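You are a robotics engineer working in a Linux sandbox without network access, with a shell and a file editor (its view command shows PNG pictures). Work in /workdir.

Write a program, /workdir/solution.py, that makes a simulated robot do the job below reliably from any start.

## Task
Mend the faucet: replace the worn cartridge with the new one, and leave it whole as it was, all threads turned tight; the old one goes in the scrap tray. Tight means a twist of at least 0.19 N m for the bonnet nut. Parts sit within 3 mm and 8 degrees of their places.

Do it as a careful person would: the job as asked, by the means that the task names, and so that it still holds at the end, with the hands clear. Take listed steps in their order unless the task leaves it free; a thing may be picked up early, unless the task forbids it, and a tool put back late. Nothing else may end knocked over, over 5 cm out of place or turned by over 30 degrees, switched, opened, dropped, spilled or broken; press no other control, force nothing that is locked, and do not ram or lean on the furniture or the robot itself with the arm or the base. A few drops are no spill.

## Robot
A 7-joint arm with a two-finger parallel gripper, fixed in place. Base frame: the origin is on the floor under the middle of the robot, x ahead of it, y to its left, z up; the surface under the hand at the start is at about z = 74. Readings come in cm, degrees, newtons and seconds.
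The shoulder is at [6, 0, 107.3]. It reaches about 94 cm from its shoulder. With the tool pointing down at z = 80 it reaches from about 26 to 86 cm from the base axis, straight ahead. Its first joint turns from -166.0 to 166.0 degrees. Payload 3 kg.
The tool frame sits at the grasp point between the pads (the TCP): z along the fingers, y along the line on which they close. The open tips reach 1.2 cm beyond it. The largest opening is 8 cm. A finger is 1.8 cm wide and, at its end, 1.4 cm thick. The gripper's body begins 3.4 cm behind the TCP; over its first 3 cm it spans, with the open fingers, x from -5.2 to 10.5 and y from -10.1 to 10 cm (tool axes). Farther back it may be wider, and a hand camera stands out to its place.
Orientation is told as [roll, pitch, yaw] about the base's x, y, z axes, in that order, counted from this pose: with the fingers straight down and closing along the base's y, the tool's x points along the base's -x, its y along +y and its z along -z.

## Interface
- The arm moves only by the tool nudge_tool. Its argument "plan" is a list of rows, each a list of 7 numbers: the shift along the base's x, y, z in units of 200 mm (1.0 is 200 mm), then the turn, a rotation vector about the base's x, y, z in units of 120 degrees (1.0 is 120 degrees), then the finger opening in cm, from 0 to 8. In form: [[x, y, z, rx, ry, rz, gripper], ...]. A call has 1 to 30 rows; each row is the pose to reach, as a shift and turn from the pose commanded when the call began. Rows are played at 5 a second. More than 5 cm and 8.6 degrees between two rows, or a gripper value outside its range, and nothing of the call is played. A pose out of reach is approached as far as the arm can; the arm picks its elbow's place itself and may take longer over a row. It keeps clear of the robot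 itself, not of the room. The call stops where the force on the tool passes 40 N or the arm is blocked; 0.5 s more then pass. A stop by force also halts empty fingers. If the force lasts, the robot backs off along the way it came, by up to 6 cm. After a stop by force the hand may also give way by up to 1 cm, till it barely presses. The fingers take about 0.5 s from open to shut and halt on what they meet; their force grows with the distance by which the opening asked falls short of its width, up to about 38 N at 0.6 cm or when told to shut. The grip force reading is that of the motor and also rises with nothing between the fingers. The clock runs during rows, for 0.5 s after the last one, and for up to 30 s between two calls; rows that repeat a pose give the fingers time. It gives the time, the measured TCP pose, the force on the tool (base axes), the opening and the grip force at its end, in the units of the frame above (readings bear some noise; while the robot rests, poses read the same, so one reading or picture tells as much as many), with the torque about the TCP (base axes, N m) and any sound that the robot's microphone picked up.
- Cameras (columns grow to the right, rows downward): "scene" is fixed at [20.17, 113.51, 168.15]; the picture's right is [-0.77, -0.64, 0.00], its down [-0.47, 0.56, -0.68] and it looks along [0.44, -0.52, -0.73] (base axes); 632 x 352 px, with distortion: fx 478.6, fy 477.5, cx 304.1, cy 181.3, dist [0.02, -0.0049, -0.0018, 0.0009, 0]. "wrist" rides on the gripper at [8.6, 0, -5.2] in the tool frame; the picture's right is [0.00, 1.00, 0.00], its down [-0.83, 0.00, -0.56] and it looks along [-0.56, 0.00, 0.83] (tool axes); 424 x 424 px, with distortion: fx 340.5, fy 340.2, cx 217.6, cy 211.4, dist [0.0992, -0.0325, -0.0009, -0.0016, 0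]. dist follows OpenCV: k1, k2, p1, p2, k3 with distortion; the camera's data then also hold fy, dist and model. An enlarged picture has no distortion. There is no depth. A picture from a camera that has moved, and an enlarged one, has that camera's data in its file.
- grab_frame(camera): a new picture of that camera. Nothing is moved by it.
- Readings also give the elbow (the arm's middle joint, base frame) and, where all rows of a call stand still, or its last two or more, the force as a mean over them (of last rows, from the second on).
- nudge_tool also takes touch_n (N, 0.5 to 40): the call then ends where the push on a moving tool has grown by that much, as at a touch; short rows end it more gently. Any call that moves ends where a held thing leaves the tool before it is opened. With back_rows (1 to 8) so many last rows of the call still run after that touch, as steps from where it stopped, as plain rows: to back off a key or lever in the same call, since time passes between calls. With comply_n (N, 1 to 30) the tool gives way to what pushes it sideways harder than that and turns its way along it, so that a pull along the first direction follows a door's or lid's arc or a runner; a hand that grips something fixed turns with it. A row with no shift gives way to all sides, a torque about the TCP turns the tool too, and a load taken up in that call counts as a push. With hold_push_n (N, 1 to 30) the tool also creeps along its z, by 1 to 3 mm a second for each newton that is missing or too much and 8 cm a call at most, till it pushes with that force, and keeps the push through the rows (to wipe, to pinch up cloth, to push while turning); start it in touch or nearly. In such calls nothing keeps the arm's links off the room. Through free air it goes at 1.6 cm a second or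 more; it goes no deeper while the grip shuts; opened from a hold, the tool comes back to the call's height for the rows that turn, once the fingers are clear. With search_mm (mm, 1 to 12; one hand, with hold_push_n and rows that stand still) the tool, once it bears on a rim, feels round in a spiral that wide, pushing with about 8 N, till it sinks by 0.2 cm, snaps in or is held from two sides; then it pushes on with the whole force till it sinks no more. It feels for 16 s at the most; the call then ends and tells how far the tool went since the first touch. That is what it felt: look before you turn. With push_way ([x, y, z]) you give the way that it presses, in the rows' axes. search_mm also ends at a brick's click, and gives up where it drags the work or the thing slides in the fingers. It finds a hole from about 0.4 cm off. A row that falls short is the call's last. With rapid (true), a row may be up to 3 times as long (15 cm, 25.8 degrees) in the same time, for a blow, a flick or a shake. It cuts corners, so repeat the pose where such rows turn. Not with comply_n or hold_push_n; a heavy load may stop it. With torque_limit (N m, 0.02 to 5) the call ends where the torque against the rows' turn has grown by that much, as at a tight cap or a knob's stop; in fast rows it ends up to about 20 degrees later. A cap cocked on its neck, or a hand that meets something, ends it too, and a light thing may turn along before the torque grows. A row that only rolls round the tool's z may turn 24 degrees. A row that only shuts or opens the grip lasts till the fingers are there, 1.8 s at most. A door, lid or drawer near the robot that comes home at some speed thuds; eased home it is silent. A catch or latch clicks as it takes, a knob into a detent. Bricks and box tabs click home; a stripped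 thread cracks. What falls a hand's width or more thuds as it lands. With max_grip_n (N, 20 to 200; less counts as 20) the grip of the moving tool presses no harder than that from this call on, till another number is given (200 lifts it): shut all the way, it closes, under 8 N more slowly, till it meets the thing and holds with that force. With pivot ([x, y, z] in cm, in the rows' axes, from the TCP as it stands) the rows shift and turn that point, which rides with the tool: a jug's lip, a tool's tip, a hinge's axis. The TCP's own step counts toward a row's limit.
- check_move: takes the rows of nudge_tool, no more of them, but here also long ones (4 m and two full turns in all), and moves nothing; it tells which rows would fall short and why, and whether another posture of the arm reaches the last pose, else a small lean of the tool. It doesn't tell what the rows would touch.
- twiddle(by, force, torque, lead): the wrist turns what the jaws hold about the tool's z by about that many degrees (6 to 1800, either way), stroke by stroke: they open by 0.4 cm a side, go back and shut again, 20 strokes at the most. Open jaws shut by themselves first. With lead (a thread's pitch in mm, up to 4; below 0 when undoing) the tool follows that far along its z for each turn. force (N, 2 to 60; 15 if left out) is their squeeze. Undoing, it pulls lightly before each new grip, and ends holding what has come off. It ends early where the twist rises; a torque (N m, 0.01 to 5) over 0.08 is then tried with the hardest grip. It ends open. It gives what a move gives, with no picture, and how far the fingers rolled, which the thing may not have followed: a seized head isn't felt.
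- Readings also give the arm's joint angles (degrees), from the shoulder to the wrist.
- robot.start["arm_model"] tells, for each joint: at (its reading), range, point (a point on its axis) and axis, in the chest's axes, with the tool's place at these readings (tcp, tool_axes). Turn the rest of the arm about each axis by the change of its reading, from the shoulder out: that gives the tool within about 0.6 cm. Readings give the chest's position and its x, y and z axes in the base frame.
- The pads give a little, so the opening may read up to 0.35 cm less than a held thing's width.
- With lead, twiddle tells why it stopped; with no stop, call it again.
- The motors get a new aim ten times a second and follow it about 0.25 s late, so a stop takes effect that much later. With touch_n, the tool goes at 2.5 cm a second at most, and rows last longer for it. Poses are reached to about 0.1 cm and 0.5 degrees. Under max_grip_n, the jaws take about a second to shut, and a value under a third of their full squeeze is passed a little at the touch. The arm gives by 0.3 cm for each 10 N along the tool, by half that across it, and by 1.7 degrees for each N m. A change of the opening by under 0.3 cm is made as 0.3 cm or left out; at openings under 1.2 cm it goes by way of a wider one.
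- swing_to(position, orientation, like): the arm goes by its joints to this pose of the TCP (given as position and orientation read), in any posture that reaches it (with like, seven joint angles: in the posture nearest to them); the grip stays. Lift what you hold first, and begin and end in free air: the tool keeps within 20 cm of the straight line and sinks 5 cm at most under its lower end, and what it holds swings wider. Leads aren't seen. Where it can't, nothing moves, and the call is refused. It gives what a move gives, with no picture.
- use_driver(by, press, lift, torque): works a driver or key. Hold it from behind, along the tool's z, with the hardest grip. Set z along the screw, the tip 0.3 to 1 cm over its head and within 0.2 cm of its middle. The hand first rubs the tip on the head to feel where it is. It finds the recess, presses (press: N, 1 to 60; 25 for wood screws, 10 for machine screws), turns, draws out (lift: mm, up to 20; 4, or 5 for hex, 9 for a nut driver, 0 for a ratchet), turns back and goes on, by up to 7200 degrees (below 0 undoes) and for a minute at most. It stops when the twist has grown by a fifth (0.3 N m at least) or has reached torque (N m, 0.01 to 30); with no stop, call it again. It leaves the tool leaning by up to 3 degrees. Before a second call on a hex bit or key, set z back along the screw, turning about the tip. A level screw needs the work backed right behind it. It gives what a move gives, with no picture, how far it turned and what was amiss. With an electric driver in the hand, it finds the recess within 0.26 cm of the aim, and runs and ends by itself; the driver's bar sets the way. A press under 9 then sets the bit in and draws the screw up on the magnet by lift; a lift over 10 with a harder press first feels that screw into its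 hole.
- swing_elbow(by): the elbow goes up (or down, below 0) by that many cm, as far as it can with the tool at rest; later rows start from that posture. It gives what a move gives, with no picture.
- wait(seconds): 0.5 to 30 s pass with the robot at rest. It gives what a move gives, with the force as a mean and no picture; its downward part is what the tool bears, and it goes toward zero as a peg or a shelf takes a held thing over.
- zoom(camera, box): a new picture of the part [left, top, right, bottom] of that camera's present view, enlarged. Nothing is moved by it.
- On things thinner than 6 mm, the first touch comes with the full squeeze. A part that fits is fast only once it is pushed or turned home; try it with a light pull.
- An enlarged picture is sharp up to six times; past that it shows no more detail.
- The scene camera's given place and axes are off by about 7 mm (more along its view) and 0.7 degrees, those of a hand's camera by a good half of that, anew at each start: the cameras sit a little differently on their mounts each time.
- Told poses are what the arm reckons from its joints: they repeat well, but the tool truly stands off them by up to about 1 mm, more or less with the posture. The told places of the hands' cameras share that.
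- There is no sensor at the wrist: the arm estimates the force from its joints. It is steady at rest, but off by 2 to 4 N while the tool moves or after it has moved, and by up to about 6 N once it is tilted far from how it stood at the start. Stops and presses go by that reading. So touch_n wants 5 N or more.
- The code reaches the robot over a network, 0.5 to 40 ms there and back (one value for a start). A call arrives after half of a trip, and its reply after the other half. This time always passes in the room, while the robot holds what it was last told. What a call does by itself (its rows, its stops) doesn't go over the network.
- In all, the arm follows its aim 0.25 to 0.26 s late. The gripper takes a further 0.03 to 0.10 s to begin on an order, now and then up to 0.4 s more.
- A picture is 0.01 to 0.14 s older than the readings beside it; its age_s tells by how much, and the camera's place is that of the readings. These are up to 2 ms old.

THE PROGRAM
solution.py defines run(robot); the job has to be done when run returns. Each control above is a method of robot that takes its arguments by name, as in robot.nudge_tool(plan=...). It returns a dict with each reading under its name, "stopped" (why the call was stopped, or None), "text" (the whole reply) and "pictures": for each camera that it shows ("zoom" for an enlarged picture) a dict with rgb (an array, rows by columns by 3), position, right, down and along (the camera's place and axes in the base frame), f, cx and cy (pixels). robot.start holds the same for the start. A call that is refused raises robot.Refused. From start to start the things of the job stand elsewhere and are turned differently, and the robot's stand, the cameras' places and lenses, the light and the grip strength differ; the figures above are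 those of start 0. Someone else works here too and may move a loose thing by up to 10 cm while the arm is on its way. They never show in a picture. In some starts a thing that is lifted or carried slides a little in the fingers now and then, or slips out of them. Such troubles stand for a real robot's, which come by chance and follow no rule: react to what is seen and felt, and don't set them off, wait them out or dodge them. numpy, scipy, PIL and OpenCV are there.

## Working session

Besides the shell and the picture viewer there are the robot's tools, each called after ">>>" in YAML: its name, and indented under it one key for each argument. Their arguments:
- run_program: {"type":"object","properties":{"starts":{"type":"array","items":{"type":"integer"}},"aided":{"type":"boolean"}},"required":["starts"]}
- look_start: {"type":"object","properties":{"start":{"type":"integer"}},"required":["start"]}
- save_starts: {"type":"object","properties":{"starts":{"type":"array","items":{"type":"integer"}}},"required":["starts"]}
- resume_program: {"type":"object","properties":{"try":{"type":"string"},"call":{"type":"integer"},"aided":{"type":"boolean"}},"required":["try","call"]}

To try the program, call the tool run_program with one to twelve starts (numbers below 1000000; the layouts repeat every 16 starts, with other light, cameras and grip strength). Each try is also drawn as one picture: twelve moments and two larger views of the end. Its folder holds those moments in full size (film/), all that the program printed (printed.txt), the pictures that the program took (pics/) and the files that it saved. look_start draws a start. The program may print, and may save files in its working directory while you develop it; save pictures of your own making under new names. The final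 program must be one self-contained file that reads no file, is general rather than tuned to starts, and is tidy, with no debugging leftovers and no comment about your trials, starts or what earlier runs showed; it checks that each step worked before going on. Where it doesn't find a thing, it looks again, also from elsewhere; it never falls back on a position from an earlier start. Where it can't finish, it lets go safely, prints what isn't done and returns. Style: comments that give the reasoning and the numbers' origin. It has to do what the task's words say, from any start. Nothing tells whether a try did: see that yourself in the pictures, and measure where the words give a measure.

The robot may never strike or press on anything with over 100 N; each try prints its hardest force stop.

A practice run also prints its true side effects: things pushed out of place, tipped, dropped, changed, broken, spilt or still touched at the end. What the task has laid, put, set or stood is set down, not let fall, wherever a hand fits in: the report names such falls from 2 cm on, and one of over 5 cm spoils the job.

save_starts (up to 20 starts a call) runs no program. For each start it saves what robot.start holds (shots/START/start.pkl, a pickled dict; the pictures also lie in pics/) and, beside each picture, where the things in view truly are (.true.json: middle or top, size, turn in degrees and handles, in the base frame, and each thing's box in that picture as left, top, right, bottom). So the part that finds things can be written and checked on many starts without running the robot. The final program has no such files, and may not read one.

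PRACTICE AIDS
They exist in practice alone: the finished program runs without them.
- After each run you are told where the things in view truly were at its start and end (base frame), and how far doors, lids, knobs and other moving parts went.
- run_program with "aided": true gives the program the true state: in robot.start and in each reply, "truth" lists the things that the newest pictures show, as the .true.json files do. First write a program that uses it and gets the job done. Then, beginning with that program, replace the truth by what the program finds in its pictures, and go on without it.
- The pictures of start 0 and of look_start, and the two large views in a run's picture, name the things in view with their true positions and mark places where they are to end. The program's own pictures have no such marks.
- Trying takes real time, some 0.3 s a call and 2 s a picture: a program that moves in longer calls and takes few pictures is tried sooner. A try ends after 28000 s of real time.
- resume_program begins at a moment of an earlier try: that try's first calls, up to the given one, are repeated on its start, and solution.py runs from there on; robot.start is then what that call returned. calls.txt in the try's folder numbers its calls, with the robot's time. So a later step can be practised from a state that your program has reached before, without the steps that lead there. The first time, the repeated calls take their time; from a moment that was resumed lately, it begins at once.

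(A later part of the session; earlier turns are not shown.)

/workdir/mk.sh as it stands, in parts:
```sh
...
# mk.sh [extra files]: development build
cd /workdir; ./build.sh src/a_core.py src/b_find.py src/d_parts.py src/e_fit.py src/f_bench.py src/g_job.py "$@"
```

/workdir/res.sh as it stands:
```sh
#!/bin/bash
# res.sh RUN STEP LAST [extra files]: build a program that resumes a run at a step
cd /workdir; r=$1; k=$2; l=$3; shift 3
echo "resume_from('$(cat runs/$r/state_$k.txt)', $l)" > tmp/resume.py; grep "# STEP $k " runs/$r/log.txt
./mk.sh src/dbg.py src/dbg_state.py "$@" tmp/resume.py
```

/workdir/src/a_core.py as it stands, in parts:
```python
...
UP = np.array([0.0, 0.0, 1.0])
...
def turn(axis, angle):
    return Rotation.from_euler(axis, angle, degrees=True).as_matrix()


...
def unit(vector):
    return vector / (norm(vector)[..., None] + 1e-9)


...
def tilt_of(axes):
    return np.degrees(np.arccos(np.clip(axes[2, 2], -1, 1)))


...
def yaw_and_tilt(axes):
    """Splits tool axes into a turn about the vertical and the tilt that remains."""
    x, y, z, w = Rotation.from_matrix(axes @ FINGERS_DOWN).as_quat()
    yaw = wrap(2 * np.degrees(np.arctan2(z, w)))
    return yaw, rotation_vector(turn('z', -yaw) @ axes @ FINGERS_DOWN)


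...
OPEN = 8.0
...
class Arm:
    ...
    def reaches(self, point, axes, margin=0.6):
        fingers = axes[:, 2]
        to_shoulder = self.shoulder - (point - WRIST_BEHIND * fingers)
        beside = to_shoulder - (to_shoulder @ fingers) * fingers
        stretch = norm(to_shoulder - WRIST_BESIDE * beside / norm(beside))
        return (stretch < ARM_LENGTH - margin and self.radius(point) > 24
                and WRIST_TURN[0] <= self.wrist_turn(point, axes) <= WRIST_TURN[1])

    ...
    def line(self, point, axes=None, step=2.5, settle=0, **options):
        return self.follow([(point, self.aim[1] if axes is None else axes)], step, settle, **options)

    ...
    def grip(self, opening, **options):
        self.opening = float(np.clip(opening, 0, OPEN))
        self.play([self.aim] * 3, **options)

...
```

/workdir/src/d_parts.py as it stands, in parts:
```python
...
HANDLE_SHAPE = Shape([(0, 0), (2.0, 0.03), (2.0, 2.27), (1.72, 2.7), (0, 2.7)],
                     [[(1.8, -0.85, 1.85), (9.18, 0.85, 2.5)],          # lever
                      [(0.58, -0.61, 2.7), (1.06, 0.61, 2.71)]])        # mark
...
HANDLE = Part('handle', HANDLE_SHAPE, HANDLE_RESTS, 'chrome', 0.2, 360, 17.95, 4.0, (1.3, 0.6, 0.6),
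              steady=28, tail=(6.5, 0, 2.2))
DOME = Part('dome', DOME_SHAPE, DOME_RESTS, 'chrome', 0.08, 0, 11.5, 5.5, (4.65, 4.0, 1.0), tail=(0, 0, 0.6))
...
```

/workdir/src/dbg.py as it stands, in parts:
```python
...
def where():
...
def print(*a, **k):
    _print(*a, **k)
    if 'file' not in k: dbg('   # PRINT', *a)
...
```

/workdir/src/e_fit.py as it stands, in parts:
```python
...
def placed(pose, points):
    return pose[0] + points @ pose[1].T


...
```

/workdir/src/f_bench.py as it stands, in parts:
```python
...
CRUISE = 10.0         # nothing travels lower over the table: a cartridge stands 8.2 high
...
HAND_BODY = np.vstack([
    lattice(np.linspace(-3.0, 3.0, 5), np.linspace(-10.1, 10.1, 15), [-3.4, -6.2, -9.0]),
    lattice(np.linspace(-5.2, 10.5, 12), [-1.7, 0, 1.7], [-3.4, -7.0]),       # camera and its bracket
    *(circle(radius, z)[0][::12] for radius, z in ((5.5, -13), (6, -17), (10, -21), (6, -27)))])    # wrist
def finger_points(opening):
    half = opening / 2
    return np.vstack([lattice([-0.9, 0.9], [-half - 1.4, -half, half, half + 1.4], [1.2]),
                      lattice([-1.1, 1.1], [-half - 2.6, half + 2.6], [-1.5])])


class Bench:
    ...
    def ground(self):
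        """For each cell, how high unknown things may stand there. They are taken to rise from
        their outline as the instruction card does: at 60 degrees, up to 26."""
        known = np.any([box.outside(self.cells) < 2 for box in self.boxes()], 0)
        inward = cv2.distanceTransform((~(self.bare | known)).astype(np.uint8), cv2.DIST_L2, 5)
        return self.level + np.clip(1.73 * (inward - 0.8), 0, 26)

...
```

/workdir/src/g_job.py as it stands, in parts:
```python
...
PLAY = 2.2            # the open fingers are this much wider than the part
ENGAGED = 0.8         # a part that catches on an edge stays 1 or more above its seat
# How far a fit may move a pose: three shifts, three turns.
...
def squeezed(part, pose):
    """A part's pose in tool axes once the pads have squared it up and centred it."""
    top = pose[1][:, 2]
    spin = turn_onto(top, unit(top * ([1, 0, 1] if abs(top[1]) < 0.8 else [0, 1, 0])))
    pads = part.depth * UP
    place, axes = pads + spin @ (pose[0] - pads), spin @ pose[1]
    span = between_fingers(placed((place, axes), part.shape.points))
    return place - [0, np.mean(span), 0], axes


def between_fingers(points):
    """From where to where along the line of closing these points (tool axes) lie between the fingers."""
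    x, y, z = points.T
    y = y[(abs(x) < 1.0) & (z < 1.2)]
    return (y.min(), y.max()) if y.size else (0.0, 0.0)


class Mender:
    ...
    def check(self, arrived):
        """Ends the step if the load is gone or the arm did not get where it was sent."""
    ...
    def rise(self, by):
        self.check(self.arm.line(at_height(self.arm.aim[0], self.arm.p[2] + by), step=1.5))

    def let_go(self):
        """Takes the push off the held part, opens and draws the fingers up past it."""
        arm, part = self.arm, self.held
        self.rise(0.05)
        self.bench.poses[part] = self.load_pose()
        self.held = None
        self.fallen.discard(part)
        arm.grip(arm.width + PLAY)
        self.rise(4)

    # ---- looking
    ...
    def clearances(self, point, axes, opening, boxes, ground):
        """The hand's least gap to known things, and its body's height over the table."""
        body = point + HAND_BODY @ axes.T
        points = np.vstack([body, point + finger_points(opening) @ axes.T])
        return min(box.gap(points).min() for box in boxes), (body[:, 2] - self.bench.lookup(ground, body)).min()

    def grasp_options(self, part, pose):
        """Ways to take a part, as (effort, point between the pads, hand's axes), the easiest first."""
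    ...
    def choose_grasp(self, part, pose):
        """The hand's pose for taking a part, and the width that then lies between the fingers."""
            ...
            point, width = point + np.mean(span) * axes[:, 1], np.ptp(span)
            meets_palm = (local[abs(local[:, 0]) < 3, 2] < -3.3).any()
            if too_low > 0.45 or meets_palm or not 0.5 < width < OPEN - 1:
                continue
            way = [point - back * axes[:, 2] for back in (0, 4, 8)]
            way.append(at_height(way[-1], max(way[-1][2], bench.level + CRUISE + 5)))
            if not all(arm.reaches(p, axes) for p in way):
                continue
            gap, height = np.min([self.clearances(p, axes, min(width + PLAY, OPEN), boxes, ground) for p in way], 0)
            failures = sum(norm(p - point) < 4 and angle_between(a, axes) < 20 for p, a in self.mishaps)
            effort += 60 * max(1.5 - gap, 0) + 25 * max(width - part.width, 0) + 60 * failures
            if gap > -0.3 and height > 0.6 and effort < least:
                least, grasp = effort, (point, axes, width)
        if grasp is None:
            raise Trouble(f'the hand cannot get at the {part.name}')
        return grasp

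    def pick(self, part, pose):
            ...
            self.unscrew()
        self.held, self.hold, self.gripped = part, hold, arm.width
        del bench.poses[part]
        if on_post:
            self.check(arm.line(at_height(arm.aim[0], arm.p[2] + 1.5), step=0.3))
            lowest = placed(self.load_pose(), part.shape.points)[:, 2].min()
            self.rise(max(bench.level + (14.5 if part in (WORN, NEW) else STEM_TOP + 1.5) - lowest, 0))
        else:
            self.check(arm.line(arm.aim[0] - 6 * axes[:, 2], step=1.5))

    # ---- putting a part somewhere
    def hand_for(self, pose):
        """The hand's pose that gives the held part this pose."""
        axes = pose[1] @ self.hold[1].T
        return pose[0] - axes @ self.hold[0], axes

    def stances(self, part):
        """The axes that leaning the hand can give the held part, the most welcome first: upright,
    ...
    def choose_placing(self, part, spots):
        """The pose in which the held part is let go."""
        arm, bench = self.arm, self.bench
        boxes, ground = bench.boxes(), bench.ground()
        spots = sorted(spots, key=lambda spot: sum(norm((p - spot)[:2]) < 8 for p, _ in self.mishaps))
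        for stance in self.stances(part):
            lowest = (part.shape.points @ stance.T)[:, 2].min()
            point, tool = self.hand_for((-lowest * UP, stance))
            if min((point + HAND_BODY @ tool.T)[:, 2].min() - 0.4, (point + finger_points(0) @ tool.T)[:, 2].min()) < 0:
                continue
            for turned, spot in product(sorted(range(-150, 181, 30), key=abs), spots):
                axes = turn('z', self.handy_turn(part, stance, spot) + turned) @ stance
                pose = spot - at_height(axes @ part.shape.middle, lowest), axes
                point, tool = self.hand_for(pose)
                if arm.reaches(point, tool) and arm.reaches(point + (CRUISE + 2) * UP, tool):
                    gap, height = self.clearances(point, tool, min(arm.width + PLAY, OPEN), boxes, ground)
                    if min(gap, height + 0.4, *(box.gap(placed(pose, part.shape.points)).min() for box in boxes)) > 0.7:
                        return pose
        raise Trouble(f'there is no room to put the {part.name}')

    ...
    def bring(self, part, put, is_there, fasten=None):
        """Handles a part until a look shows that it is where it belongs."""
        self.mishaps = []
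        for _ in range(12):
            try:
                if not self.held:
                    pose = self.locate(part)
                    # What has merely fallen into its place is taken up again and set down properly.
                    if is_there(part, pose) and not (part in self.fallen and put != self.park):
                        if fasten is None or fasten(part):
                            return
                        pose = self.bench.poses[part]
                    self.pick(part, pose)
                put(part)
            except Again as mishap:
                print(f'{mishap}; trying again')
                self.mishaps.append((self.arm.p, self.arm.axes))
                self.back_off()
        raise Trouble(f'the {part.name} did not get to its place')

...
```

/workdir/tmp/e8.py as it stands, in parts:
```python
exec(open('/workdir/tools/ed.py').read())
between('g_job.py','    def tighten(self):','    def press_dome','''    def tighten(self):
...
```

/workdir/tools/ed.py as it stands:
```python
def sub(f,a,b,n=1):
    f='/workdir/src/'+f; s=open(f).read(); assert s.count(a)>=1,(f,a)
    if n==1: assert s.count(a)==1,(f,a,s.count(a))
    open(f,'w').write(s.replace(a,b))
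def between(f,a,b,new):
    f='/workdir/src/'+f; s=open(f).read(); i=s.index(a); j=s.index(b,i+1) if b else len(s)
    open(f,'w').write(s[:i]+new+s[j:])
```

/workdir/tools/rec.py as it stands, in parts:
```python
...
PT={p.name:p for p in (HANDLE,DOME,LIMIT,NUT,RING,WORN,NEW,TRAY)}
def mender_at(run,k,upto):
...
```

```bash
cd /workdir && cat > tmp/c1.py <<'EOF'
exec(open('/workdir/tools/rec.py').read())
m,V=mender_at('036_start86',12,640); v=[v for v in V if v.info and 'look_again' in v.tag][-1]; part=PT[v.info[0]]; pose=v.info[1]; arm,bench=m.arm,m.bench
print(v.n,part.name,pose[0],tilt_of(pose[1]))
boxes=bench.boxes([part]); ground=bench.ground(); points=placed(pose,part.shape.points)
for effort,pinch,axes in m.grasp_options(part,pose)[:14]:
    point = pinch - part.depth * axes[:, 2]
    too_low = points[:, 2].min() + 0.15 - (point + finger_points(part.width) @ axes.T)[:, 2].min()
    point = point + max(too_low, 0) * UP
    local = (points - point) @ axes
    span = between_fingers(local)
    point, width = point + np.mean(span) * axes[:, 1], np.ptp(span)
    meets_palm = (local[abs(local[:, 0]) < 3, 2] < -3.3).any()
    way = [point - back * axes[:, 2] for back in (0, 4, 8)]
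    gap, height = np.min([m.clearances(p, axes, min(width + PLAY, OPEN), boxes, ground) for p in way], 0)
    print('%.0f'%effort,'%.0f'%yaw_and_tilt(axes)[0],yaw_and_tilt(axes)[1].round(),'low %.2f w %.2f palm %s reach %s gap %.2f h %.2f'%(too_low,width,meets_palm,[arm.reaches(p,axes) for p in way],gap,height))
point,axes,w=m.choose_grasp(part,pose)
m.held=part; m.hold=squeezed(part,(axes.T@(pose[0]-point),axes.T@pose[1])); arm.width=w; bench.poses.pop(part,None)
for stance in m.stances(part)[:14]:
    lowest = (part.shape.points @ stance.T)[:, 2].min()
    point, tool = m.hand_for((-lowest * UP, stance))
    print('t%.0f'%tilt_of(stance),yaw_and_tilt(tool)[1].round(),'body %.2f fingers %.2f'%((point + HAND_BODY @ tool.T)[:, 2].min(), (point + finger_points(0) @ tool.T)[:, 2].min()))
EOF
python tmp/c1.py
```

```text
638 handle [-16.51  61.36  75.65] 90.78297376093849
30 -70 [ 0. 75. -0.] low -0.85 w 11.22 palm False reach [np.True_, np.True_, np.True_] gap 0.30 h -2.35
39 -70 [ 0. 70. -0.] low -0.82 w 11.22 palm False reach [np.True_, np.True_, np.True_] gap -0.36 h -1.86
42 -61 [16. 74. -0.] low -0.16 w 6.66 palm False reach [np.True_, np.True_, np.True_] gap 1.78 h -2.32
42 -79 [-16.  74.  -0.] low -0.16 w 11.22 palm False reach [np.True_, np.True_, np.True_] gap 1.23 h -3.35
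46 110 [ -0. -45.  -0.] low -0.81 w 11.10 palm False reach [np.True_, np.True_, np.True_] gap -0.80 h -2.94
47 -70 [-0. 65. -0.] low -0.80 w 11.22 palm False reach [np.True_, np.True_, np.True_] gap -0.79 h -1.36
51 -79 [-16.  69.  -0.] low -0.14 w 11.22 palm False reach [np.True_, np.True_, np.True_] gap 1.25 h -2.89
51 -62 [16. 69.  0.] low -0.14 w 6.43 palm False reach [np.True_, np.True_, np.True_] gap 1.85 h -1.88
51 110 [  0. -40.   0.] low -0.83 w 10.12 palm False reach [np.True_, np.True_, np.True_] gap -0.50 h -2.03
52 -87 [-29.  70.   0.] low 0.35 w 11.06 palm False reach [np.True_, np.True_, np.True_] gap 1.52 h -4.88
52 -54 [29. 70. -0.] low 0.35 w 4.31 palm False reach [np.True_, np.True_, np.True_] gap 2.72 h -3.49
56 -70 [ 0. 60. -0.] low -0.79 w 11.22 palm False reach [np.True_, np.True_, np.True_] gap -0.93 h -0.84
56 110 [  0. -35.   0.] low -0.86 w 9.14 palm False reach [np.True_, np.True_, np.True_] gap -0.22 h -1.09
58 105 [ 13. -44.   0.] low -0.13 w 11.22 palm False reach [np.True_, np.True_, np.True_] gap -1.51 h -3.94
t6 [-0. 70. -0.] body -2.75 fingers -0.28
t9 [ 0. 67. -0.] body -2.36 fingers -0.19
t12 [ 0. 64. -0.] body -1.95 fingers -0.11
t15 [ 0. 61. -0.] body -1.55 fingers -0.02
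t18 [ 0. 58. -0.] body -1.14 fingers 0.07
t21 [ 0. 55. -0.] body -0.72 fingers 0.16
t24 [-0. 52.  0.] body -0.31 fingers 0.25
t27 [-0. 49. -0.] body 0.11 fingers 0.34
t90 [  0. -14.   0.] body 3.34 fingers 1.20
t93 [ -0. -17.  -0.] body 2.83 fingers 1.24
t87 [  0. -11.   0.] body 3.95 fingers 1.27
t96 [  0. -20.   0.] body 2.32 fingers 1.28
t84 [-0. -8.  0.] body 4.55 fingers 1.33
t99 [  0. -23.   0.] body 1.81 fingers 1.33
```

```bash
cd /workdir && cat > tmp/e9.py <<'EOF'
exec(open('/workdir/tools/ed.py').read())
sub('src/d_parts.py',"steady=28, tail","steady=38, tail")
sub('src/g_job.py',"""        for _ in range(12):
            try:
                if not self.held:""","""        for handling in range(12):
            try:
                if not self.held:""")
sub('src/g_job.py',"""                put(part)
            except""","""                put(part)
                if handling > 3:      # standing a part up takes three at most, so try other places
                    self.mishaps.append((self.arm.p, self.arm.axes))
            except""")
EOF
python tmp/e9.py && python tmp/c1.py | tail -14 | head -13; cat src/t_tumble.py src/dbg_state.py; grep -n -E "^[0-9]+ .*rise<let_go" runs/036_start86/log.txt | tail -9 | cut -c1-120;  ./res.sh 036_start86 12 13
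```

```text
# ---- dev: let every part tumble on the table, then have it stood up again
def _tumble(self, part):
    arm, b = self.arm, self.bench
    spots = b.free_spots(0 * UP); spot = spots[RNG.integers(8)]
    yaw = arm.bearing(spot) + RNG.uniform(-30, 30); lean = RNG.uniform(-70, -45)
    axes = hand(yaw, lean)
    if part is HANDLE: axes = turn('z', yaw) @ turn('x', RNG.choice([-1, 1]) * RNG.uniform(35, 50)) @ FINGERS_DOWN
    self.travel(spot + RNG.uniform(11, 13) * UP, hand(yaw))
    self.check(arm.line(arm.aim[0], axes, settle=2))
    arm.grip(8); arm.grip(0)
    arm.line(arm.aim[0], hand(yaw))
    self.check(False)
COUNT = []
def _upright(part, pose):
    return part is WORN and COUNT.append(1) is None and len(COUNT) > 1 or tilt_of(pose[1]) < 10 or part in (RING, LIMIT) and tilt_of(pose[1]) > 170
def _trial(self, part):
    try:
        try:
            self.pick(part, self.locate(part)); _tumble(self, part)
        except Again as e:
            dbg('   # TUMBLED', part.name, e); self.back_off()
        self.bring(part, self.park, lambda p, pose: self.is_off(p, pose) and _upright(p, pose))
        dbg('   # PRINT stood', part.name)
    except Trouble as e:
        print('TROUBLE', e)
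        if self.held: self.arm.grip(8); self.held = None
TUMBLE = (HANDLE, DOME, LIMIT, NUT, RING, WORN, NEW)
def _tsteps(self):
    global RNG
    RNG = np.random.default_rng(int(abs(self.robot.start['pictures']['wrist']['f']) * 1000) if 'pictures' in self.robot.start else 1)
    yield 'survey', self.survey
    for part in TUMBLE:
        yield 'tumble ' + part.name, partial(_trial, self, part)
_steps = _tsteps

# ---- dev: state at each step, resume from it
import base64, zlib
PT = {p.name: p for p in (HANDLE, DOME, LIMIT, NUT, RING, WORN, NEW, TRAY)}
def _save(m, k):
    b = dict(vars(m.bench)); b['poses'] = {p.name: x for p, x in b['poses'].items()}; del b['cells'], b['radius']
    lens = dict(m.eye.lens); lens['rgb'] = np.zeros_like(lens['rgb'])
    s = dict(k=k, n=m.robot.n, bench=b, yaw=m.yaw, arm={a: v for a, v in vars(m.arm).items() if a != 'robot'}, eye=dict(lens=lens, told=m.eye.told, offset=m.eye.offset, axes=m.eye.axes), fallen=[p.name for p in m.fallen])
    open('state_%d.txt' % k, 'w').write(base64.b64encode(zlib.compress(pickle.dumps(s))).decode()); dbg('   # STEP', k, 'call', m.robot.n)
_steps = Mender.steps
STEPS = range(99)
def steps(self):
    def one(k, f):
        if self.bench: _save(self, k)
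        NOTES['step'] = k; f()
    for k, (name, f) in enumerate(_steps(self)):
        if k in STEPS: yield name, partial(one, k, f)
Mender.steps = steps
def resume_from(text, last=99):
    global STEPS
    s = pickle.loads(zlib.decompress(base64.b64decode(text))); STEPS = range(s['k'], last + 1)
    def init(m, robot):
        m.robot = robot; robot.n = s['n']; robot.last = robot.start
        m.arm = Arm.__new__(Arm); vars(m.arm).update(s['arm'], robot=robot); ARM.append(m.arm)
        if 'position' in robot.start and norm(m.arm.p - robot.start['position']) > 0.3:
            m.arm.note(robot.start); m.arm.aim = (m.arm.p, m.arm.axes); m.arm.opening = m.arm.width
        m.arm.cramped = False
        m.eye = Eye.__new__(Eye); vars(m.eye).update(s['eye'], robot=robot, arm=m.arm)
        b = m.bench = Bench.__new__(Bench); vars(b).update(s['bench']); b.poses = {PT[n]: x for n, x in b.poses.items()}
        st = np.arange(-100.0, 101.0); b.cells = at_height(m.arm.shoulder, b.level) + lattice(st, st, [0]).reshape(201, 201, 3); b.radius = norm((b.cells - m.arm.shoulder)[..., :2])
        m.yaw = s['yaw']; m.held = m.hold = None; m.mishaps = []; m.fallen = {PT[n] for n in s['fallen']}
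        NOTES.update(bare=b.bare, shoulder=m.arm.shoulder, F=b.foot, psi=m.yaw, wood=b.wood)
    Mender.__init__ = init
1095:664 follow<line<rise<let_go<set_down<park<insert  t 1115.9 p [16.79, 50.76, 79.76] o [-0.2, 46.0, 5.9] e [-0.02  0.
1145:692 follow<line<rise<let_go<set_down<park<insert  t 1171.4 p [-16.18, 60.67, 76.49] o [0.2, -13.8, 109.3] e [ 0.01 
1149:694 follow<line<rise<let_go<set_down<park<insert  t 1173.9 p [-16.16, 60.63, 80.51] o [0.2, -13.8, 109.3] e [0.03 0
1183:712 follow<line<rise<let_go<set_down<park<insert  t 1197.8 p [-16.12, 60.56, 76.62] o [-0.1, -14.1, 109.8] e [ 0.07
1186:714 follow<line<rise<let_go<set_down<park<insert  t 1200.3 p [-16.14, 60.49, 80.56] o [-0.1, -14.1, 109.9] e [ 0.05
1223:733 follow<line<rise<let_go<set_down<park<insert  t 1230.0 p [17.01, 51.52, 76.08] o [0.2, 58.0, 4.6] e [ 0.   -0.0
1227:735 follow<line<rise<let_go<set_down<park<insert  t 1232.5 p [16.99, 51.49, 80.13] o [0.2, 58.0, 4.5] e [-0.02 -0.0
1280:765 follow<line<rise<let_go<set_down<park<insert  t 1292.8 p [-16.16, 60.57, 76.52] o [0.1, -14.0, 109.6] e [ 0.02 
1284:767 follow<line<rise<let_go<set_down<park<insert  t 1295.3 p [-16.15, 60.6, 80.47] o [0.1, -14.0, 109.6] e [ 0.03  
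   # STEP 12 call 467
built 1773 linesTraceback (most recent call last):
  File "/workdir/tmp/e9.py", line 2, in <module>
    sub('src/d_parts.py',"steady=28, tail","steady=38, tail")
    ~~~^^^^^^^^^^^^^^^^^^^^^^^^^^^^^^^^^^^^^^^^^^^^^^^^^^^^^^
  File "<string>", line 2, in sub
FileNotFoundError: [Errno 2] No such file or directory: '/workdir/src/src/d_parts.py'
```

```bash
cd /workdir && sed -i "s#'src/#'#" tmp/e9.py && python tmp/e9.py && sed -n '1060,1140p;1190,1262p' runs/036_start86/log.txt | grep -E "# (STEP|PRINT|choose_grasp|choose_placing|measure_load|look_a)|  T faucet handle|let_go" | cut -c1-170
```

```text
   # look_again handle 0.61 at [-12.69  61.24  75.42] tilt 91.0 yaw 20.7 err [-0.09  0.14 -0.18] tilt 90
   # look_again handle 0.70 at [-12.65  61.21  75.47] tilt 90.4 yaw 20.5 err [-0.05  0.11 -0.13] tilt 90
   # look_again handle 0.71 at [-12.7  61.3  75.5] tilt 89.8 yaw 21.1 err [-0.1  0.2 -0.1] tilt 90
         T faucet handle [-11.9, 59.3, 81.2] yaw 20.0 tilt 90
   # measure_load handle 0.23 at [-13.24  58.9   81.21] tilt 89.8 yaw 20.0 err [-1.34 -0.4   0.01] tilt 90 pinch [ 0.58  1.35 -0.25] 0.20/0.23
   # measure_load handle 0.24 at [-13.24  58.9   81.21] tilt 89.8 yaw 20.0 err [-1.34 -0.4   0.01] tilt 90 pinch [ 0.58  1.35 -0.25] 0.21/0.24
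   # choose_placing handle [16.53 52.07 74.76] tilt 24 hand yaw 6 tilt [ 0. 46. -0.]
         T faucet handle [14.9, 48.0, 86.1] yaw 4.0 tilt 28
         T faucet handle [16.1, 47.1, 86.0] yaw -1.0 tilt 24
         T faucet handle [16.1, 47.1, 86.0] yaw -1.0 tilt 24
   # measure_load handle 0.24 at [16.01 48.46 85.84] tilt 23.7 yaw -90.2 err [-0.09  1.36 -0.16] tilt 24 pinch [ 0.58  1.35 -0.25] 0.24/0.19
   # choose_placing handle [16.53 52.07 74.76] tilt 24 hand yaw 6 tilt [ 0. 46. -0.]
         T faucet handle [16.1, 47.1, 80.9] yaw -1.0 tilt 24
         T faucet handle [16.1, 47.1, 77.1] yaw -1.0 tilt 24
         T faucet handle [16.1, 47.1, 75.9] yaw -1.0 tilt 24
662 follow<line<rise<let_go<set_down<park<insert  t 1113.4 p [16.78, 50.75, 75.75] o [-0.2, 46.0, 5.9] e [-0.03  0.01  0.01] F [-0.3, 0.1, -1.5] Tz 0.11 w 3.88 40.9 J [49
         T faucet handle [16.1, 47.1, 75.9] yaw -1.0 tilt 24
663 grip<let_go<set_down<park<insert<bring<one  t 1114.7 p [16.78, 50.75, 75.75] o [-0.1, 46.0, 6.0] e [-0.03  0.01  0.01] F [-0.1, -0.1, -0.6] Tz 0.09 w 6.08 0.1 J [49, 
         T faucet handle [15.6, 46.5, 75.2] yaw -14.0 tilt 27
664 follow<line<rise<let_go<set_down<park<insert  t 1115.9 p [16.79, 50.76, 79.76] o [-0.2, 46.0, 5.9] e [-0.02  0.02  0.01] F [-0.9, -0.1, -1.2] Tz -0.02 w 6.08 0.1 J [4
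         T faucet handle [13.8, 46.2, 75.6] yaw -83.0 tilt 90
   # look_again handle 0.10 at [16.64 48.57 75.81] tilt 23.6 yaw -89.7 err [2.84 2.37 0.21] tilt 90
   # look_at handle 0.41 at [13.74 45.86 76.17] tilt 91.8 yaw -83.6 err [-0.06 -0.34  0.57] tilt 90
   # look_at handle 0.20 at [ 8.67 66.06 75.53] tilt 89.8 yaw 96.5 err [-5.13 19.86 -0.07] tilt 90
   # look_at handle 0.53 at [13.77 45.84 75.58] tilt 90.6 yaw -83.4 err [-0.03 -0.36 -0.02] tilt 90
   # look_at handle 0.28 at [32.22 70.38 75.73] tilt 179.6 yaw 71.1 err [18.42 24.18  0.13] tilt 90
   # look_at handle 0.42 at [13.77 46.2  75.45] tilt 90.9 yaw -83.2 err [-0.03  0.   -0.15] tilt 90
   # choose_grasp handle [13.94 49.82 76.5 ] yaw 7 tilt [ -0. -15.  -0.] w 4.00
   # look_again handle 0.58 at [13.8  46.2  75.42] tilt 90.7 yaw -83.0 err [-0.    0.   -0.18] tilt 90
   # look_again handle 0.69 at [13.82 46.19 75.46] tilt 90.3 yaw -83.2 err [ 0.02 -0.01 -0.14] tilt 90
   # look_again handle 0.75 at [13.86 46.22 75.49] tilt 89.7 yaw -82.5 err [ 0.06  0.02 -0.11] tilt 90
         T faucet handle [12.1, 46.0, 81.4] yaw -83.0 tilt 90
   # measure_load handle 0.79 at [12.24 46.04 81.4 ] tilt 90.6 yaw -82.7 err [ 0.14  0.04 -0.  ] tilt 90 pinch [ 0.68  0.03 -0.24] 0.79/0.79
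         T faucet handle [12.2, 46.0, 81.4] yaw -83.0 tilt 90
   # measure_load handle 0.79 at [12.24 46.04 81.4 ] tilt 91.0 yaw -82.5 err [0.04 0.04 0.  ] tilt 90 pinch [ 0.68  0.03 -0.25] 0.79/0.79
   # choose_placing handle [-16.48  61.28  75.98] tilt 90 hand yaw 109 tilt [ -0. -14.  -0.]
         T faucet handle [-12.6, 61.1, 85.6] yaw 28.0 tilt 89
   # measure_load handle 0.73 at [-12.64  61.17  85.58] tilt 90.0 yaw 20.1 err [-0.04  0.07 -0.02] tilt 89 pinch [ 0.68  0.03 -0.25] 0.73/0.73
   # choose_placing handle [-16.48  61.28  75.98] tilt 90 hand yaw 109 tilt [ -0. -14.  -0.]
         T faucet handle [-12.6, 61.2, 80.6] yaw 27.0 tilt 89
   # choose_grasp handle [-16.04  60.42  76.59] yaw 110 tilt [ -0. -20.  -0.] w 4.02
   # look_again handle 0.56 at [-12.55  61.18  75.48] tilt 91.5 yaw 20.4 err [-0.05 -0.02 -0.12] tilt 90
   # look_again handle 0.70 at [-12.56  61.23  75.49] tilt 90.7 yaw 20.3 err [-0.06  0.03 -0.11] tilt 90
   # look_again handle 0.74 at [-12.57  61.28  75.51] tilt 90.1 yaw 20.4 err [-0.07  0.08 -0.09] tilt 90
         T faucet handle [-12.5, 61.2, 75.6] yaw 22.0 tilt 90
         T faucet handle [-11.7, 59.3, 81.1] yaw 22.0 tilt 90
   # measure_load handle 0.28 at [-12.56  59.27  81.12] tilt 90.8 yaw 23.2 err [-0.86 -0.03  0.02] tilt 90 pinch [ 0.64  0.78 -0.22] 0.28/0.18
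         T faucet handle [-11.8, 59.3, 81.1] yaw 22.0 tilt 90
   # measure_load handle 0.30 at [-12.56  59.27  81.12] tilt 90.8 yaw 23.2 err [-0.76 -0.03  0.02] tilt 90 pinch [ 0.64  0.78 -0.22] 0.30/0.21
   # choose_placing handle [16.55 52.12 74.8 ] tilt 25 hand yaw 4 tilt [-0. 46.  0.]
         T faucet handle [14.7, 48.5, 86.1] yaw 2.0 tilt 28
         T faucet handle [15.9, 47.7, 85.9] yaw -4.0 tilt 24
   # measure_load handle 0.36 at [16.16 48.25 83.53] tilt 18.3 yaw -89.1 err [ 0.26  0.55 -2.37] tilt 24 pinch [-0.78  0.57  1.03] 0.28/0.36
   # choose_placing handle [16.08 52.19 74.25] tilt 9 hand yaw 5 tilt [ 0. 58. -0.]
         T faucet handle [16.3, 47.9, 82.4] yaw -2.0 tilt 12
         T faucet handle [16.2, 47.9, 78.7] yaw -2.0 tilt 12
         T faucet handle [16.2, 48.0, 76.4] yaw -2.0 tilt 12
733 follow<line<rise<let_go<set_down<park<insert  t 1230.0 p [17.01, 51.52, 76.08] o [0.2, 58.0, 4.6] e [ 0.   -0.01  0.03] F [-0.5, 1.1, -0.8] Tz 0.24 w 3.88 40.9 J [54,
         T faucet handle [16.3, 47.9, 76.5] yaw -2.0 tilt 12
734 grip<let_go<set_down<park<insert<bring<one  t 1231.3 p [17.0, 51.52, 76.07] o [0.3, 58.0, 4.7] e [-0.01 -0.01  0.02] F [-0.6, 1.1, -0.2] Tz 0.26 w 6.08 0.0 J [54, 47,
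         T faucet handle [15.7, 47.2, 75.6] yaw -14.0 tilt 31
735 follow<line<rise<let_go<set_down<park<insert  t 1232.5 p [16.99, 51.49, 80.13] o [0.2, 58.0, 4.5] e [-0.02 -0.04  0.06] F [-1.1, 1.8, -1.7] Tz 0.21 w 6.08 0.0 J [53, 
         T faucet handle [14.3, 46.4, 75.6] yaw -97.0 tilt 90
   # look_again handle 0.11 at [15.25 48.12 74.13] tilt 8.8 yaw -93.3 err [ 0.95  1.72 -1.47] tilt 90
   # look_at handle 0.44 at [14.26 46.31 75.58] tilt 89.1 yaw -97.1 err [-0.04 -0.09 -0.02] tilt 90
   # look_at handle 0.21 at [ 8.31 66.1  75.53] tilt 89.9 yaw 96.0 err [-5.99 19.7  -0.07] tilt 90
   # look_at handle 0.53 at [14.23 45.66 76.68] tilt 88.8 yaw -96.5 err [-0.07 -0.74  1.08] tilt 90
   # look_at handle 0.30 at [32.24 70.46 75.73] tilt 179.5 yaw 71.4 err [17.94 24.06  0.13] tilt 90
   # look_at handle 0.48 at [14.3  46.4  75.44] tilt 89.4 yaw -97.6 err [ 0.   -0.   -0.16] tilt 90
   # choose_grasp handle [15.37 49.86 76.42] yaw -7 tilt [ -0. -15.  -0.] w 4.00
   # look_again handle 0.56 at [14.34 46.35 75.39] tilt 89.9 yaw -97.2 err [ 0.04 -0.05 -0.21] tilt 90
   # look_again handle 0.67 at [14.42 46.37 75.41] tilt 89.9 yaw -96.4 err [ 0.12 -0.03 -0.19] tilt 90
   # look_again handle 0.74 at [14.42 46.37 75.47] tilt 89.5 yaw -96.5 err [ 0.12 -0.03 -0.13] tilt 90
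         T faucet handle [14.3, 46.5, 75.6] yaw -97.0 tilt 90
         T faucet handle [12.8, 46.7, 81.3] yaw -98.0 tilt 90
```

```bash
cd /workdir && cat > tmp/c2.py <<'EOF'
exec(open('/workdir/tools/rec.py').read())
P=np.vstack([HANDLE_SHAPE.creases[0]]+[np.where(p,HANDLE_SHAPE.boxes[0][1],HANDLE_SHAPE.boxes[0][0])[None] for p in np.ndindex(2,2,2)])
for com in ([1.09,0,1.49],[1.5,0,1.6],[1.8,0,1.7]):
    out=[]
    for t in range(20,60,4):
        u=turn('x',t)[2]
        h=lambda u:-((P-com)@u.T).min(0)
        for i in range(600):
            a=unit(np.cross(u,[1,0.3,0.2])); b=np.cross(u,a); an=np.linspace(0,2*np.pi,72)[:,None]
            c=unit(u+0.01*(np.cos(an)*a+np.sin(an)*b)); k=h(c).argmin()
            if h(c)[k]>=h(u[None])[0]-1e-6: break
            u=c[k]
        out.append((t,int(np.degrees(np.arccos(u[2])))))
    print(com,out)
EOF
python tmp/c2.py; grep -h -E "T faucet handle|choose_placing handle|let_go" runs/031_start6[89]/log.txt | cut -c1-110 | grep -B3 -A5 "grip<let_go" | grep -A12 "tilt 2[0-9]" | head -40
```

```text
[1.09, 0, 1.49] [(20, 0), (24, 0), (28, 0), (32, 0), (36, 0), (40, 0), (44, 0), (48, 0), (52, 0), (56, 90)]
[1.5, 0, 1.6] [(20, 0), (24, 0), (28, 0), (32, 0), (36, 0), (40, 0), (44, 0), (48, 0), (52, 0), (56, 90)]
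[1.8, 0, 1.7] [(20, 14), (24, 14), (28, 14), (32, 14), (36, 14), (40, 14), (44, 14), (48, 14), (52, 90), (56, 90)]
   # choose_placing handle [44.08 32.61 74.95] tilt 27 hand yaw 84 tilt [-0. 43.  0.]
--
         T faucet handle [38.4, 32.0, 75.8] yaw -88.0 tilt 24
126 follow<line<rise<let_go<set_down<park<bring  t 213.7 p [42.07, 32.77, 75.85] o [-0.1, 46.2, 83.9] e [-0.  
         T faucet handle [38.4, 32.0, 75.9] yaw -88.0 tilt 24
127 grip<let_go<set_down<park<bring<_trial<one  t 215.0 p [42.07, 32.77, 75.85] o [-0.2, 46.2, 83.9] e [-0.   
         T faucet handle [37.7, 31.4, 75.2] yaw -73.0 tilt 25
128 follow<line<rise<let_go<set_down<park<bring  t 216.1 p [42.07, 32.72, 79.8] o [-0.1, 46.1, 84.0] e [-0.   
         T faucet handle [37.6, 29.8, 75.6] yaw -4.0 tilt 90
         T faucet handle [37.6, 29.8, 75.6] yaw -5.0 tilt 90
         T faucet handle [37.5, 28.2, 81.4] yaw -5.0 tilt 90
--
         T faucet handle [41.0, 60.0, 75.6] yaw -39.0 tilt 89
182 follow<line<rise<let_go<set_down<park<bring  t 317.6 p [44.55, 58.8, 76.62] o [0.2, -25.9, 55.0] e [ 0.01 
         T faucet handle [41.0, 59.9, 75.6] yaw -38.0 tilt 89
183 grip<let_go<set_down<park<bring<_trial<one  t 319.0 p [44.55, 58.81, 76.62] o [0.2, -25.9, 55.0] e [ 0.01 
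         T faucet handle [41.0, 59.9, 75.6] yaw -33.0 tilt 90
184 follow<line<rise<let_go<set_down<park<bring  t 320.1 p [44.59, 58.82, 80.64] o [0.2, -25.9, 55.0] e [ 0.05
         T faucet handle [41.0, 59.8, 75.6] yaw -34.0 tilt 90
--
   # choose_placing handle [42.07 32.54 74.84] tilt 23 hand yaw 84 tilt [-0. 46.  0.]
--
         T faucet handle [38.4, 31.9, 75.9] yaw -88.0 tilt 24
201 follow<line<rise<let_go<set_down<park<bring  t 345.6 p [42.08, 32.74, 75.88] o [-0.1, 46.2, 84.4] e [ 0.02
         T faucet handle [38.4, 31.9, 75.9] yaw -88.0 tilt 24
202 grip<let_go<set_down<park<bring<_trial<one  t 347.3 p [42.09, 32.75, 75.88] o [-0.2, 46.2, 84.3] e [ 0.03 
         T faucet handle [37.8, 31.4, 75.2] yaw -75.0 tilt 27
203 follow<line<rise<let_go<set_down<park<bring  t 348.5 p [42.07, 32.74, 79.87] o [-0.1, 46.1, 84.4] e [ 0.01
         T faucet handle [37.9, 32.3, 75.3] yaw -74.0 tilt 0
263 follow<line<rise<let_go<set_down<park<bring  t 454.3 p [57.46, 29.7, 77.35] o [0.0, 6.9, 29.7] e [ 0.06  0
264 grip<let_go<set_down<park<bring<_trial<one  t 455.6 p [57.46, 29.7, 77.39] o [0.0, 6.9, 29.7] e [ 0.06  0.
265 follow<line<rise<let_go<set_down<park<bring  t 456.7 p [57.4, 29.66, 81.48] o [0.0, 6.9, 29.7] e [-0.    0
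282 follow<line<rise<let_go<set_down<park<bring  t 482.0 p [50.6, 26.0, 78.35] o [-0.2, 60.3, -0.2] e [ 0.09 -
283 grip<let_go<set_down<park<bring<_trial<one  t 483.3 p [50.52, 26.0, 78.39] o [-0.2, 60.3, -0.2] e [ 0.01 -
284 follow<line<rise<let_go<set_down<park<bring  t 484.4 p [50.48, 26.0, 82.39] o [-0.2, 60.2, -0.2] e [-0.03 
393 follow<line<rise<let_go<set_down<park<bring  t 690.2 p [43.72, 58.04, 78.62] o [-0.1, -38.2, -0.1] e [ 0.0
394 grip<let_go<set_down<park<bring<_trial<one  t 691.6 p [43.72, 58.04, 78.62] o [-0.1, -38.2, -0.1] e [ 0.01
395 follow<line<rise<let_go<set_down<park<bring  t 692.7 p [43.67, 58.02, 82.6] o [-0.1, -38.1, -0.1] e [-0.04
477 follow<line<rise<let_go<set_down<park<bring  t 829.1 p [51.35, 9.91, 76.41] o [-0.1, 1.0, -168.6] e [-0.01
--
```

```bash
cd /workdir && cat > tmp/e10.py <<'EOF'
exec(open('/workdir/tools/ed.py').read())
f='g_job.py'
sub(f,'''"""Takes the push off the held part, opens and draws the fingers up past it."""''',
 '''"""Takes the push off the held part, opens, and draws back along the fingers: rising
        straight up, a leaning finger would lift the handle's lever."""''')
sub(f,'''        arm.grip(arm.width + PLAY)
        self.rise(4)
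''','''        arm.grip(arm.width + PLAY)
        self.draw_back()
''')
sub(f,'''    def let_go(self):''','''    def draw_back(self):
        place, axes = self.arm.aim
        self.check(self.arm.line(place - DRAW_BACK * axes[:, 2], step=1.5))

    def let_go(self):''')
sub(f,'''            self.check(arm.line(arm.aim[0] - 6 * axes[:, 2], step=1.5))
''','''            self.draw_back()
''')
sub(f,'''ENGAGED = 0.8 ''','''DRAW_BACK = 6.0       # takes leaning fingers out from under the handle's lever
ENGAGED = 0.8 ''')
sub(f,'''    span = between_fingers(placed((place, axes), part.shape.points))''','''    span = between_fingers(placed((place, axes), part.shape.points), 0.5)     # not what grazes their edges''')
sub(f,'''def between_fingers(points):''','''def between_fingers(points, half_width=1.0):''')
sub(f,'''(abs(x) < 1.0) & (z < 1.2)''','''(abs(x) < half_width) & (z < 1.2)''')
sub(f,'''                if arm.reaches(point, tool) and arm.reaches(point + (CRUISE + 2) * UP, tool):
                    gap, height = self.clearances(point, tool, min(arm.width + PLAY, OPEN), boxes, ground)
''','''                way = [point, point - DRAW_BACK * tool[:, 2], point + (CRUISE + 2) * UP]
                if all(arm.reaches(p, tool) for p in way):
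                    gap, height = np.min([self.clearances(p, tool, arm.width + PLAY, boxes, ground)
                                          for p in way[:2]], 0)
''')
sub(f,'''        points = np.vstack([body, point + finger_points(opening) @ axes.T])''','''        points = np.vstack([body, point + finger_points(min(opening, OPEN)) @ axes.T])''')
sub(f,'''self.clearances(p, axes, min(width + PLAY, OPEN), boxes, ground)''','''self.clearances(p, axes, width + PLAY, boxes, ground)''')
EOF
python tmp/e10.py && python tmp/c1.py | tail -14 | head -12; echo "TUMBLE=(HANDLE,HANDLE,HANDLE)" > tmp/only.py; ./mk.sh src/dbg.py src/dbg_state.py src/t_tumble.py tmp/only.py; cat tools/tr.py
```

```text
t6 [-0. 70. -0.] body -2.75 fingers -0.28
t9 [ 0. 67. -0.] body -2.36 fingers -0.19
t12 [ 0. 64. -0.] body -1.95 fingers -0.11
t15 [ 0. 61. -0.] body -1.55 fingers -0.02
t18 [ 0. 58. -0.] body -1.14 fingers 0.07
t21 [ 0. 55. -0.] body -0.72 fingers 0.16
t24 [-0. 52.  0.] body -0.31 fingers 0.25
t27 [-0. 49. -0.] body 0.11 fingers 0.34
t30 [ 0. 46. -0.] body 0.52 fingers 0.42
t33 [ 0. 43. -0.] body 0.94 fingers 0.51
t36 [-0. 40. -0.] body 1.35 fingers 0.59
t90 [  0. -14.   0.] body 3.34 fingers 1.20
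built 1818 lines
import sys,glob,re
NAME={'handle':'faucet handle','dome':'trim dome'}
for d in [p for pat in sys.argv[1:] for p in sorted(glob.glob('/workdir/runs/'+pat))]:
    L=open(d+'/log.txt').read().split('\n'); T={}; out=None; n=0; last=''; print(d[-11:])
    def flush():
        global out
        if out:
            o=[]
            for x in out:
                if o and o[-1][0]==x: o[-1][1]+=1
                else: o.append([x,1])
            s=' '.join(x+('*%d'%c if c>1 else '') for x,c in o); print('  ',s[:330])
        out=None
    for l in L:
        m=re.match(r'(\d+) ',l)
        if m: n=m[1]
        m=re.match(r'\s+T (.*) \[(.*)\] yaw (\S+) tilt (\S+)',l)
        if m: T[m[1]]=m[4]
        m=re.match(r'   # TUMBLED (.*?) the',l)
        if m: flush(); part=m[1]; out=['%s@%s t%s:'%(part,n,T.get(NAME.get(part,part)))]
        if out is None: continue
        m=re.match(r'   # (look_at|look_again) \D+ (\S+) at .* tilt (\S+) yaw \S+(?: err \[(.*)\] tilt (\S+))?',l)
        if m:
            e=max(abs(float(x)) for x in m[4].split()) if m[4] else -1
            last='[%s t%.0f/%s e%.1f]'%(m[2],float(m[3]),m[5],e)
        m=re.match(r'   # choose_grasp .* tilt \[\s*(\S+)\s+(\S+)',l)
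        if m: out.append('%s G%.0f@%s'%(last,-float(m[2]),n))
        m=re.match(r'   # choose_placing .* tilt (\d+) hand yaw \S+ tilt \[\s*(\S+)\s+(\S+)',l)
        if m: out.append('P%s/%.0f'%(m[1],round(-float(m[3])/5)*5))
        if l.startswith('   # PRINT'):
            t=l[11:]; out.append('OK' if 'stood' in t else 'gone'+last if 'no longer' in t else 'met' if 'met some' in t else 'slip' if 'slipped' in t else 'miss' if 'missed' in t else last+t[:40])
            if 'stood' in t or 'TROUBLE' in t: flush()
    flush()
```

>>> run_program:
  starts: [68,69,86,71]
  aided: true

```text
start 68: the program ran to its end; ended at 494 s after 249 calls; force stops 0; side effects: none; picture: runs/040_start68/film.png
truly, at the start (base frame, cm): new cartridge middle [75.0, 35.0, 78.1], turned 143.0 degrees; faucet handle middle [61.4, 45.0, 93.2], turned -90.0 degrees; trim dome middle [65.0, 45.0, 88.7], turned -90.0 degrees; scrap tray top [66.0, 12.0, 74.4], turned -90.0 degrees
truly, at the end (base frame, cm): new cartridge middle [75.0, 35.0, 78.1], turned 143.0 degrees; limit ring middle [65.0, 45.0, 91.5], turned -90.0 degrees; faucet handle middle [40.4, 28.2, 75.3], turned -53.0 degrees; trim dome middle [65.0, 45.0, 88.7], turned -90.0 degrees; worn cartridge middle [65.0, 45.0, 89.8], turned -90.0 degrees; scrap tray top [66.0, 12.0, 74.4], turned -90.0 degrees
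the faucet is mended

start 69: the program ran to its end; ended at 720 s after 365 calls; force stops 0; side effects: none; picture: runs/040_start69/film.png
truly, at the start (base frame, cm): new cartridge middle [18.8, 62.4, 78.1], turned -89.0 degrees; faucet handle middle [0.0, 66.4, 93.2], turned 0.0 degrees; trim dome middle [0.0, 70.0, 88.7], turned 0.0 degrees; scrap tray top [33.0, 71.0, 74.4], turned 0.0 degrees
truly, at the end (base frame, cm): new cartridge middle [18.8, 62.4, 78.1], turned -89.0 degrees; limit ring middle [0.0, 70.0, 91.5], turned 0.0 degrees; faucet handle middle [-3.5, 48.4, 75.3], turned -160.0 degrees; trim dome middle [0.0, 70.0, 88.7], turned 0.0 degrees; worn cartridge middle [0.0, 70.0, 89.8], turned 0.0 degrees; scrap tray top [33.0, 71.0, 74.4], turned 0.0 degrees
the arm was stopped on its way; trying again
the arm was stopped on its way; trying again
the arm was stopped on its way; trying again
the arm was stopped on its way; trying again
the arm was stopped on its way; trying again
the arm was stopped on its way; trying again
the arm was stopped on its way; trying again
the arm was stopped on its way; trying again
the arm was stopped on its way; trying again
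the arm was stopped on its way; trying again
the arm was stopped on its way; trying again
the arm was stopped on its way; trying again
TROUBLE the handle did not get to its place
the arm was stopped on its way; trying again
the arm was stopped on its way; trying again
the arm was stopped on its way; trying again
the arm was stopped on its way; trying again
the arm was stopped on its way; trying again
the arm was stopped on its way; trying again
the arm was stopped on its way; trying again
the arm was stopped on its way; trying again
the arm was stopped on its way; trying again
the arm was stopped on its way; trying again
the arm was stopped on its way; trying again
the arm was stopped on its way; trying again
TROUBLE the handle did not get to its place
the faucet is mended

start 86: the program ran to its end; ended at 556 s after 292 calls; force stops 0; side effects: none; picture: runs/040_start86/film.png
truly, at the start (base frame, cm): new cartridge middle [12.8, 78.9, 78.1], turned 106.0 degrees; faucet handle middle [0.0, 66.4, 93.2], turned 0.0 degrees; trim dome middle [0.0, 70.0, 88.7], turned 0.0 degrees; scrap tray top [33.0, 71.0, 74.4], turned 0.0 degrees
truly, at the end (base frame, cm): new cartridge middle [12.8, 78.9, 78.1], turned 106.0 degrees; limit ring middle [0.0, 70.0, 91.5], turned 0.0 degrees; faucet handle middle [-15.9, 60.0, 75.3], turned 14.0 degrees; trim dome middle [0.0, 70.0, 88.7], turned 0.0 degrees; worn cartridge middle [0.0, 70.0, 89.8], turned 0.0 degrees; scrap tray top [33.0, 71.0, 74.4], turned 0.0 degrees
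the arm was stopped on its way; trying again
the arm was stopped on its way; trying again
the arm was stopped on its way; trying again
the faucet is mended

start 71: the program ran to its end; ended at 576 s after 315 calls; force stops 0; side effects: none; picture: runs/040_start71/film.png
truly, at the start (base frame, cm): new cartridge middle [54.3, 23.0, 78.1], turned -60.0 degrees; faucet handle middle [61.4, 40.0, 93.2], turned -90.0 degrees; trim dome middle [65.0, 40.0, 88.7], turned -90.0 degrees; scrap tray top [66.0, 7.0, 74.4], turned -90.0 degrees
truly, at the end (base frame, cm): new cartridge middle [54.3, 23.0, 78.1], turned -60.0 degrees; limit ring middle [64.9, 40.1, 91.5], turned -90.0 degrees; faucet handle middle [42.9, 58.1, 75.3], turned -134.0 degrees; trim dome middle [65.0, 40.0, 88.7], turned -90.0 degrees; worn cartridge middle [65.0, 40.0, 89.8], turned -90.0 degrees; scrap tray top [66.0, 7.0, 74.4], turned -90.0 degrees
the faucet is mended
```

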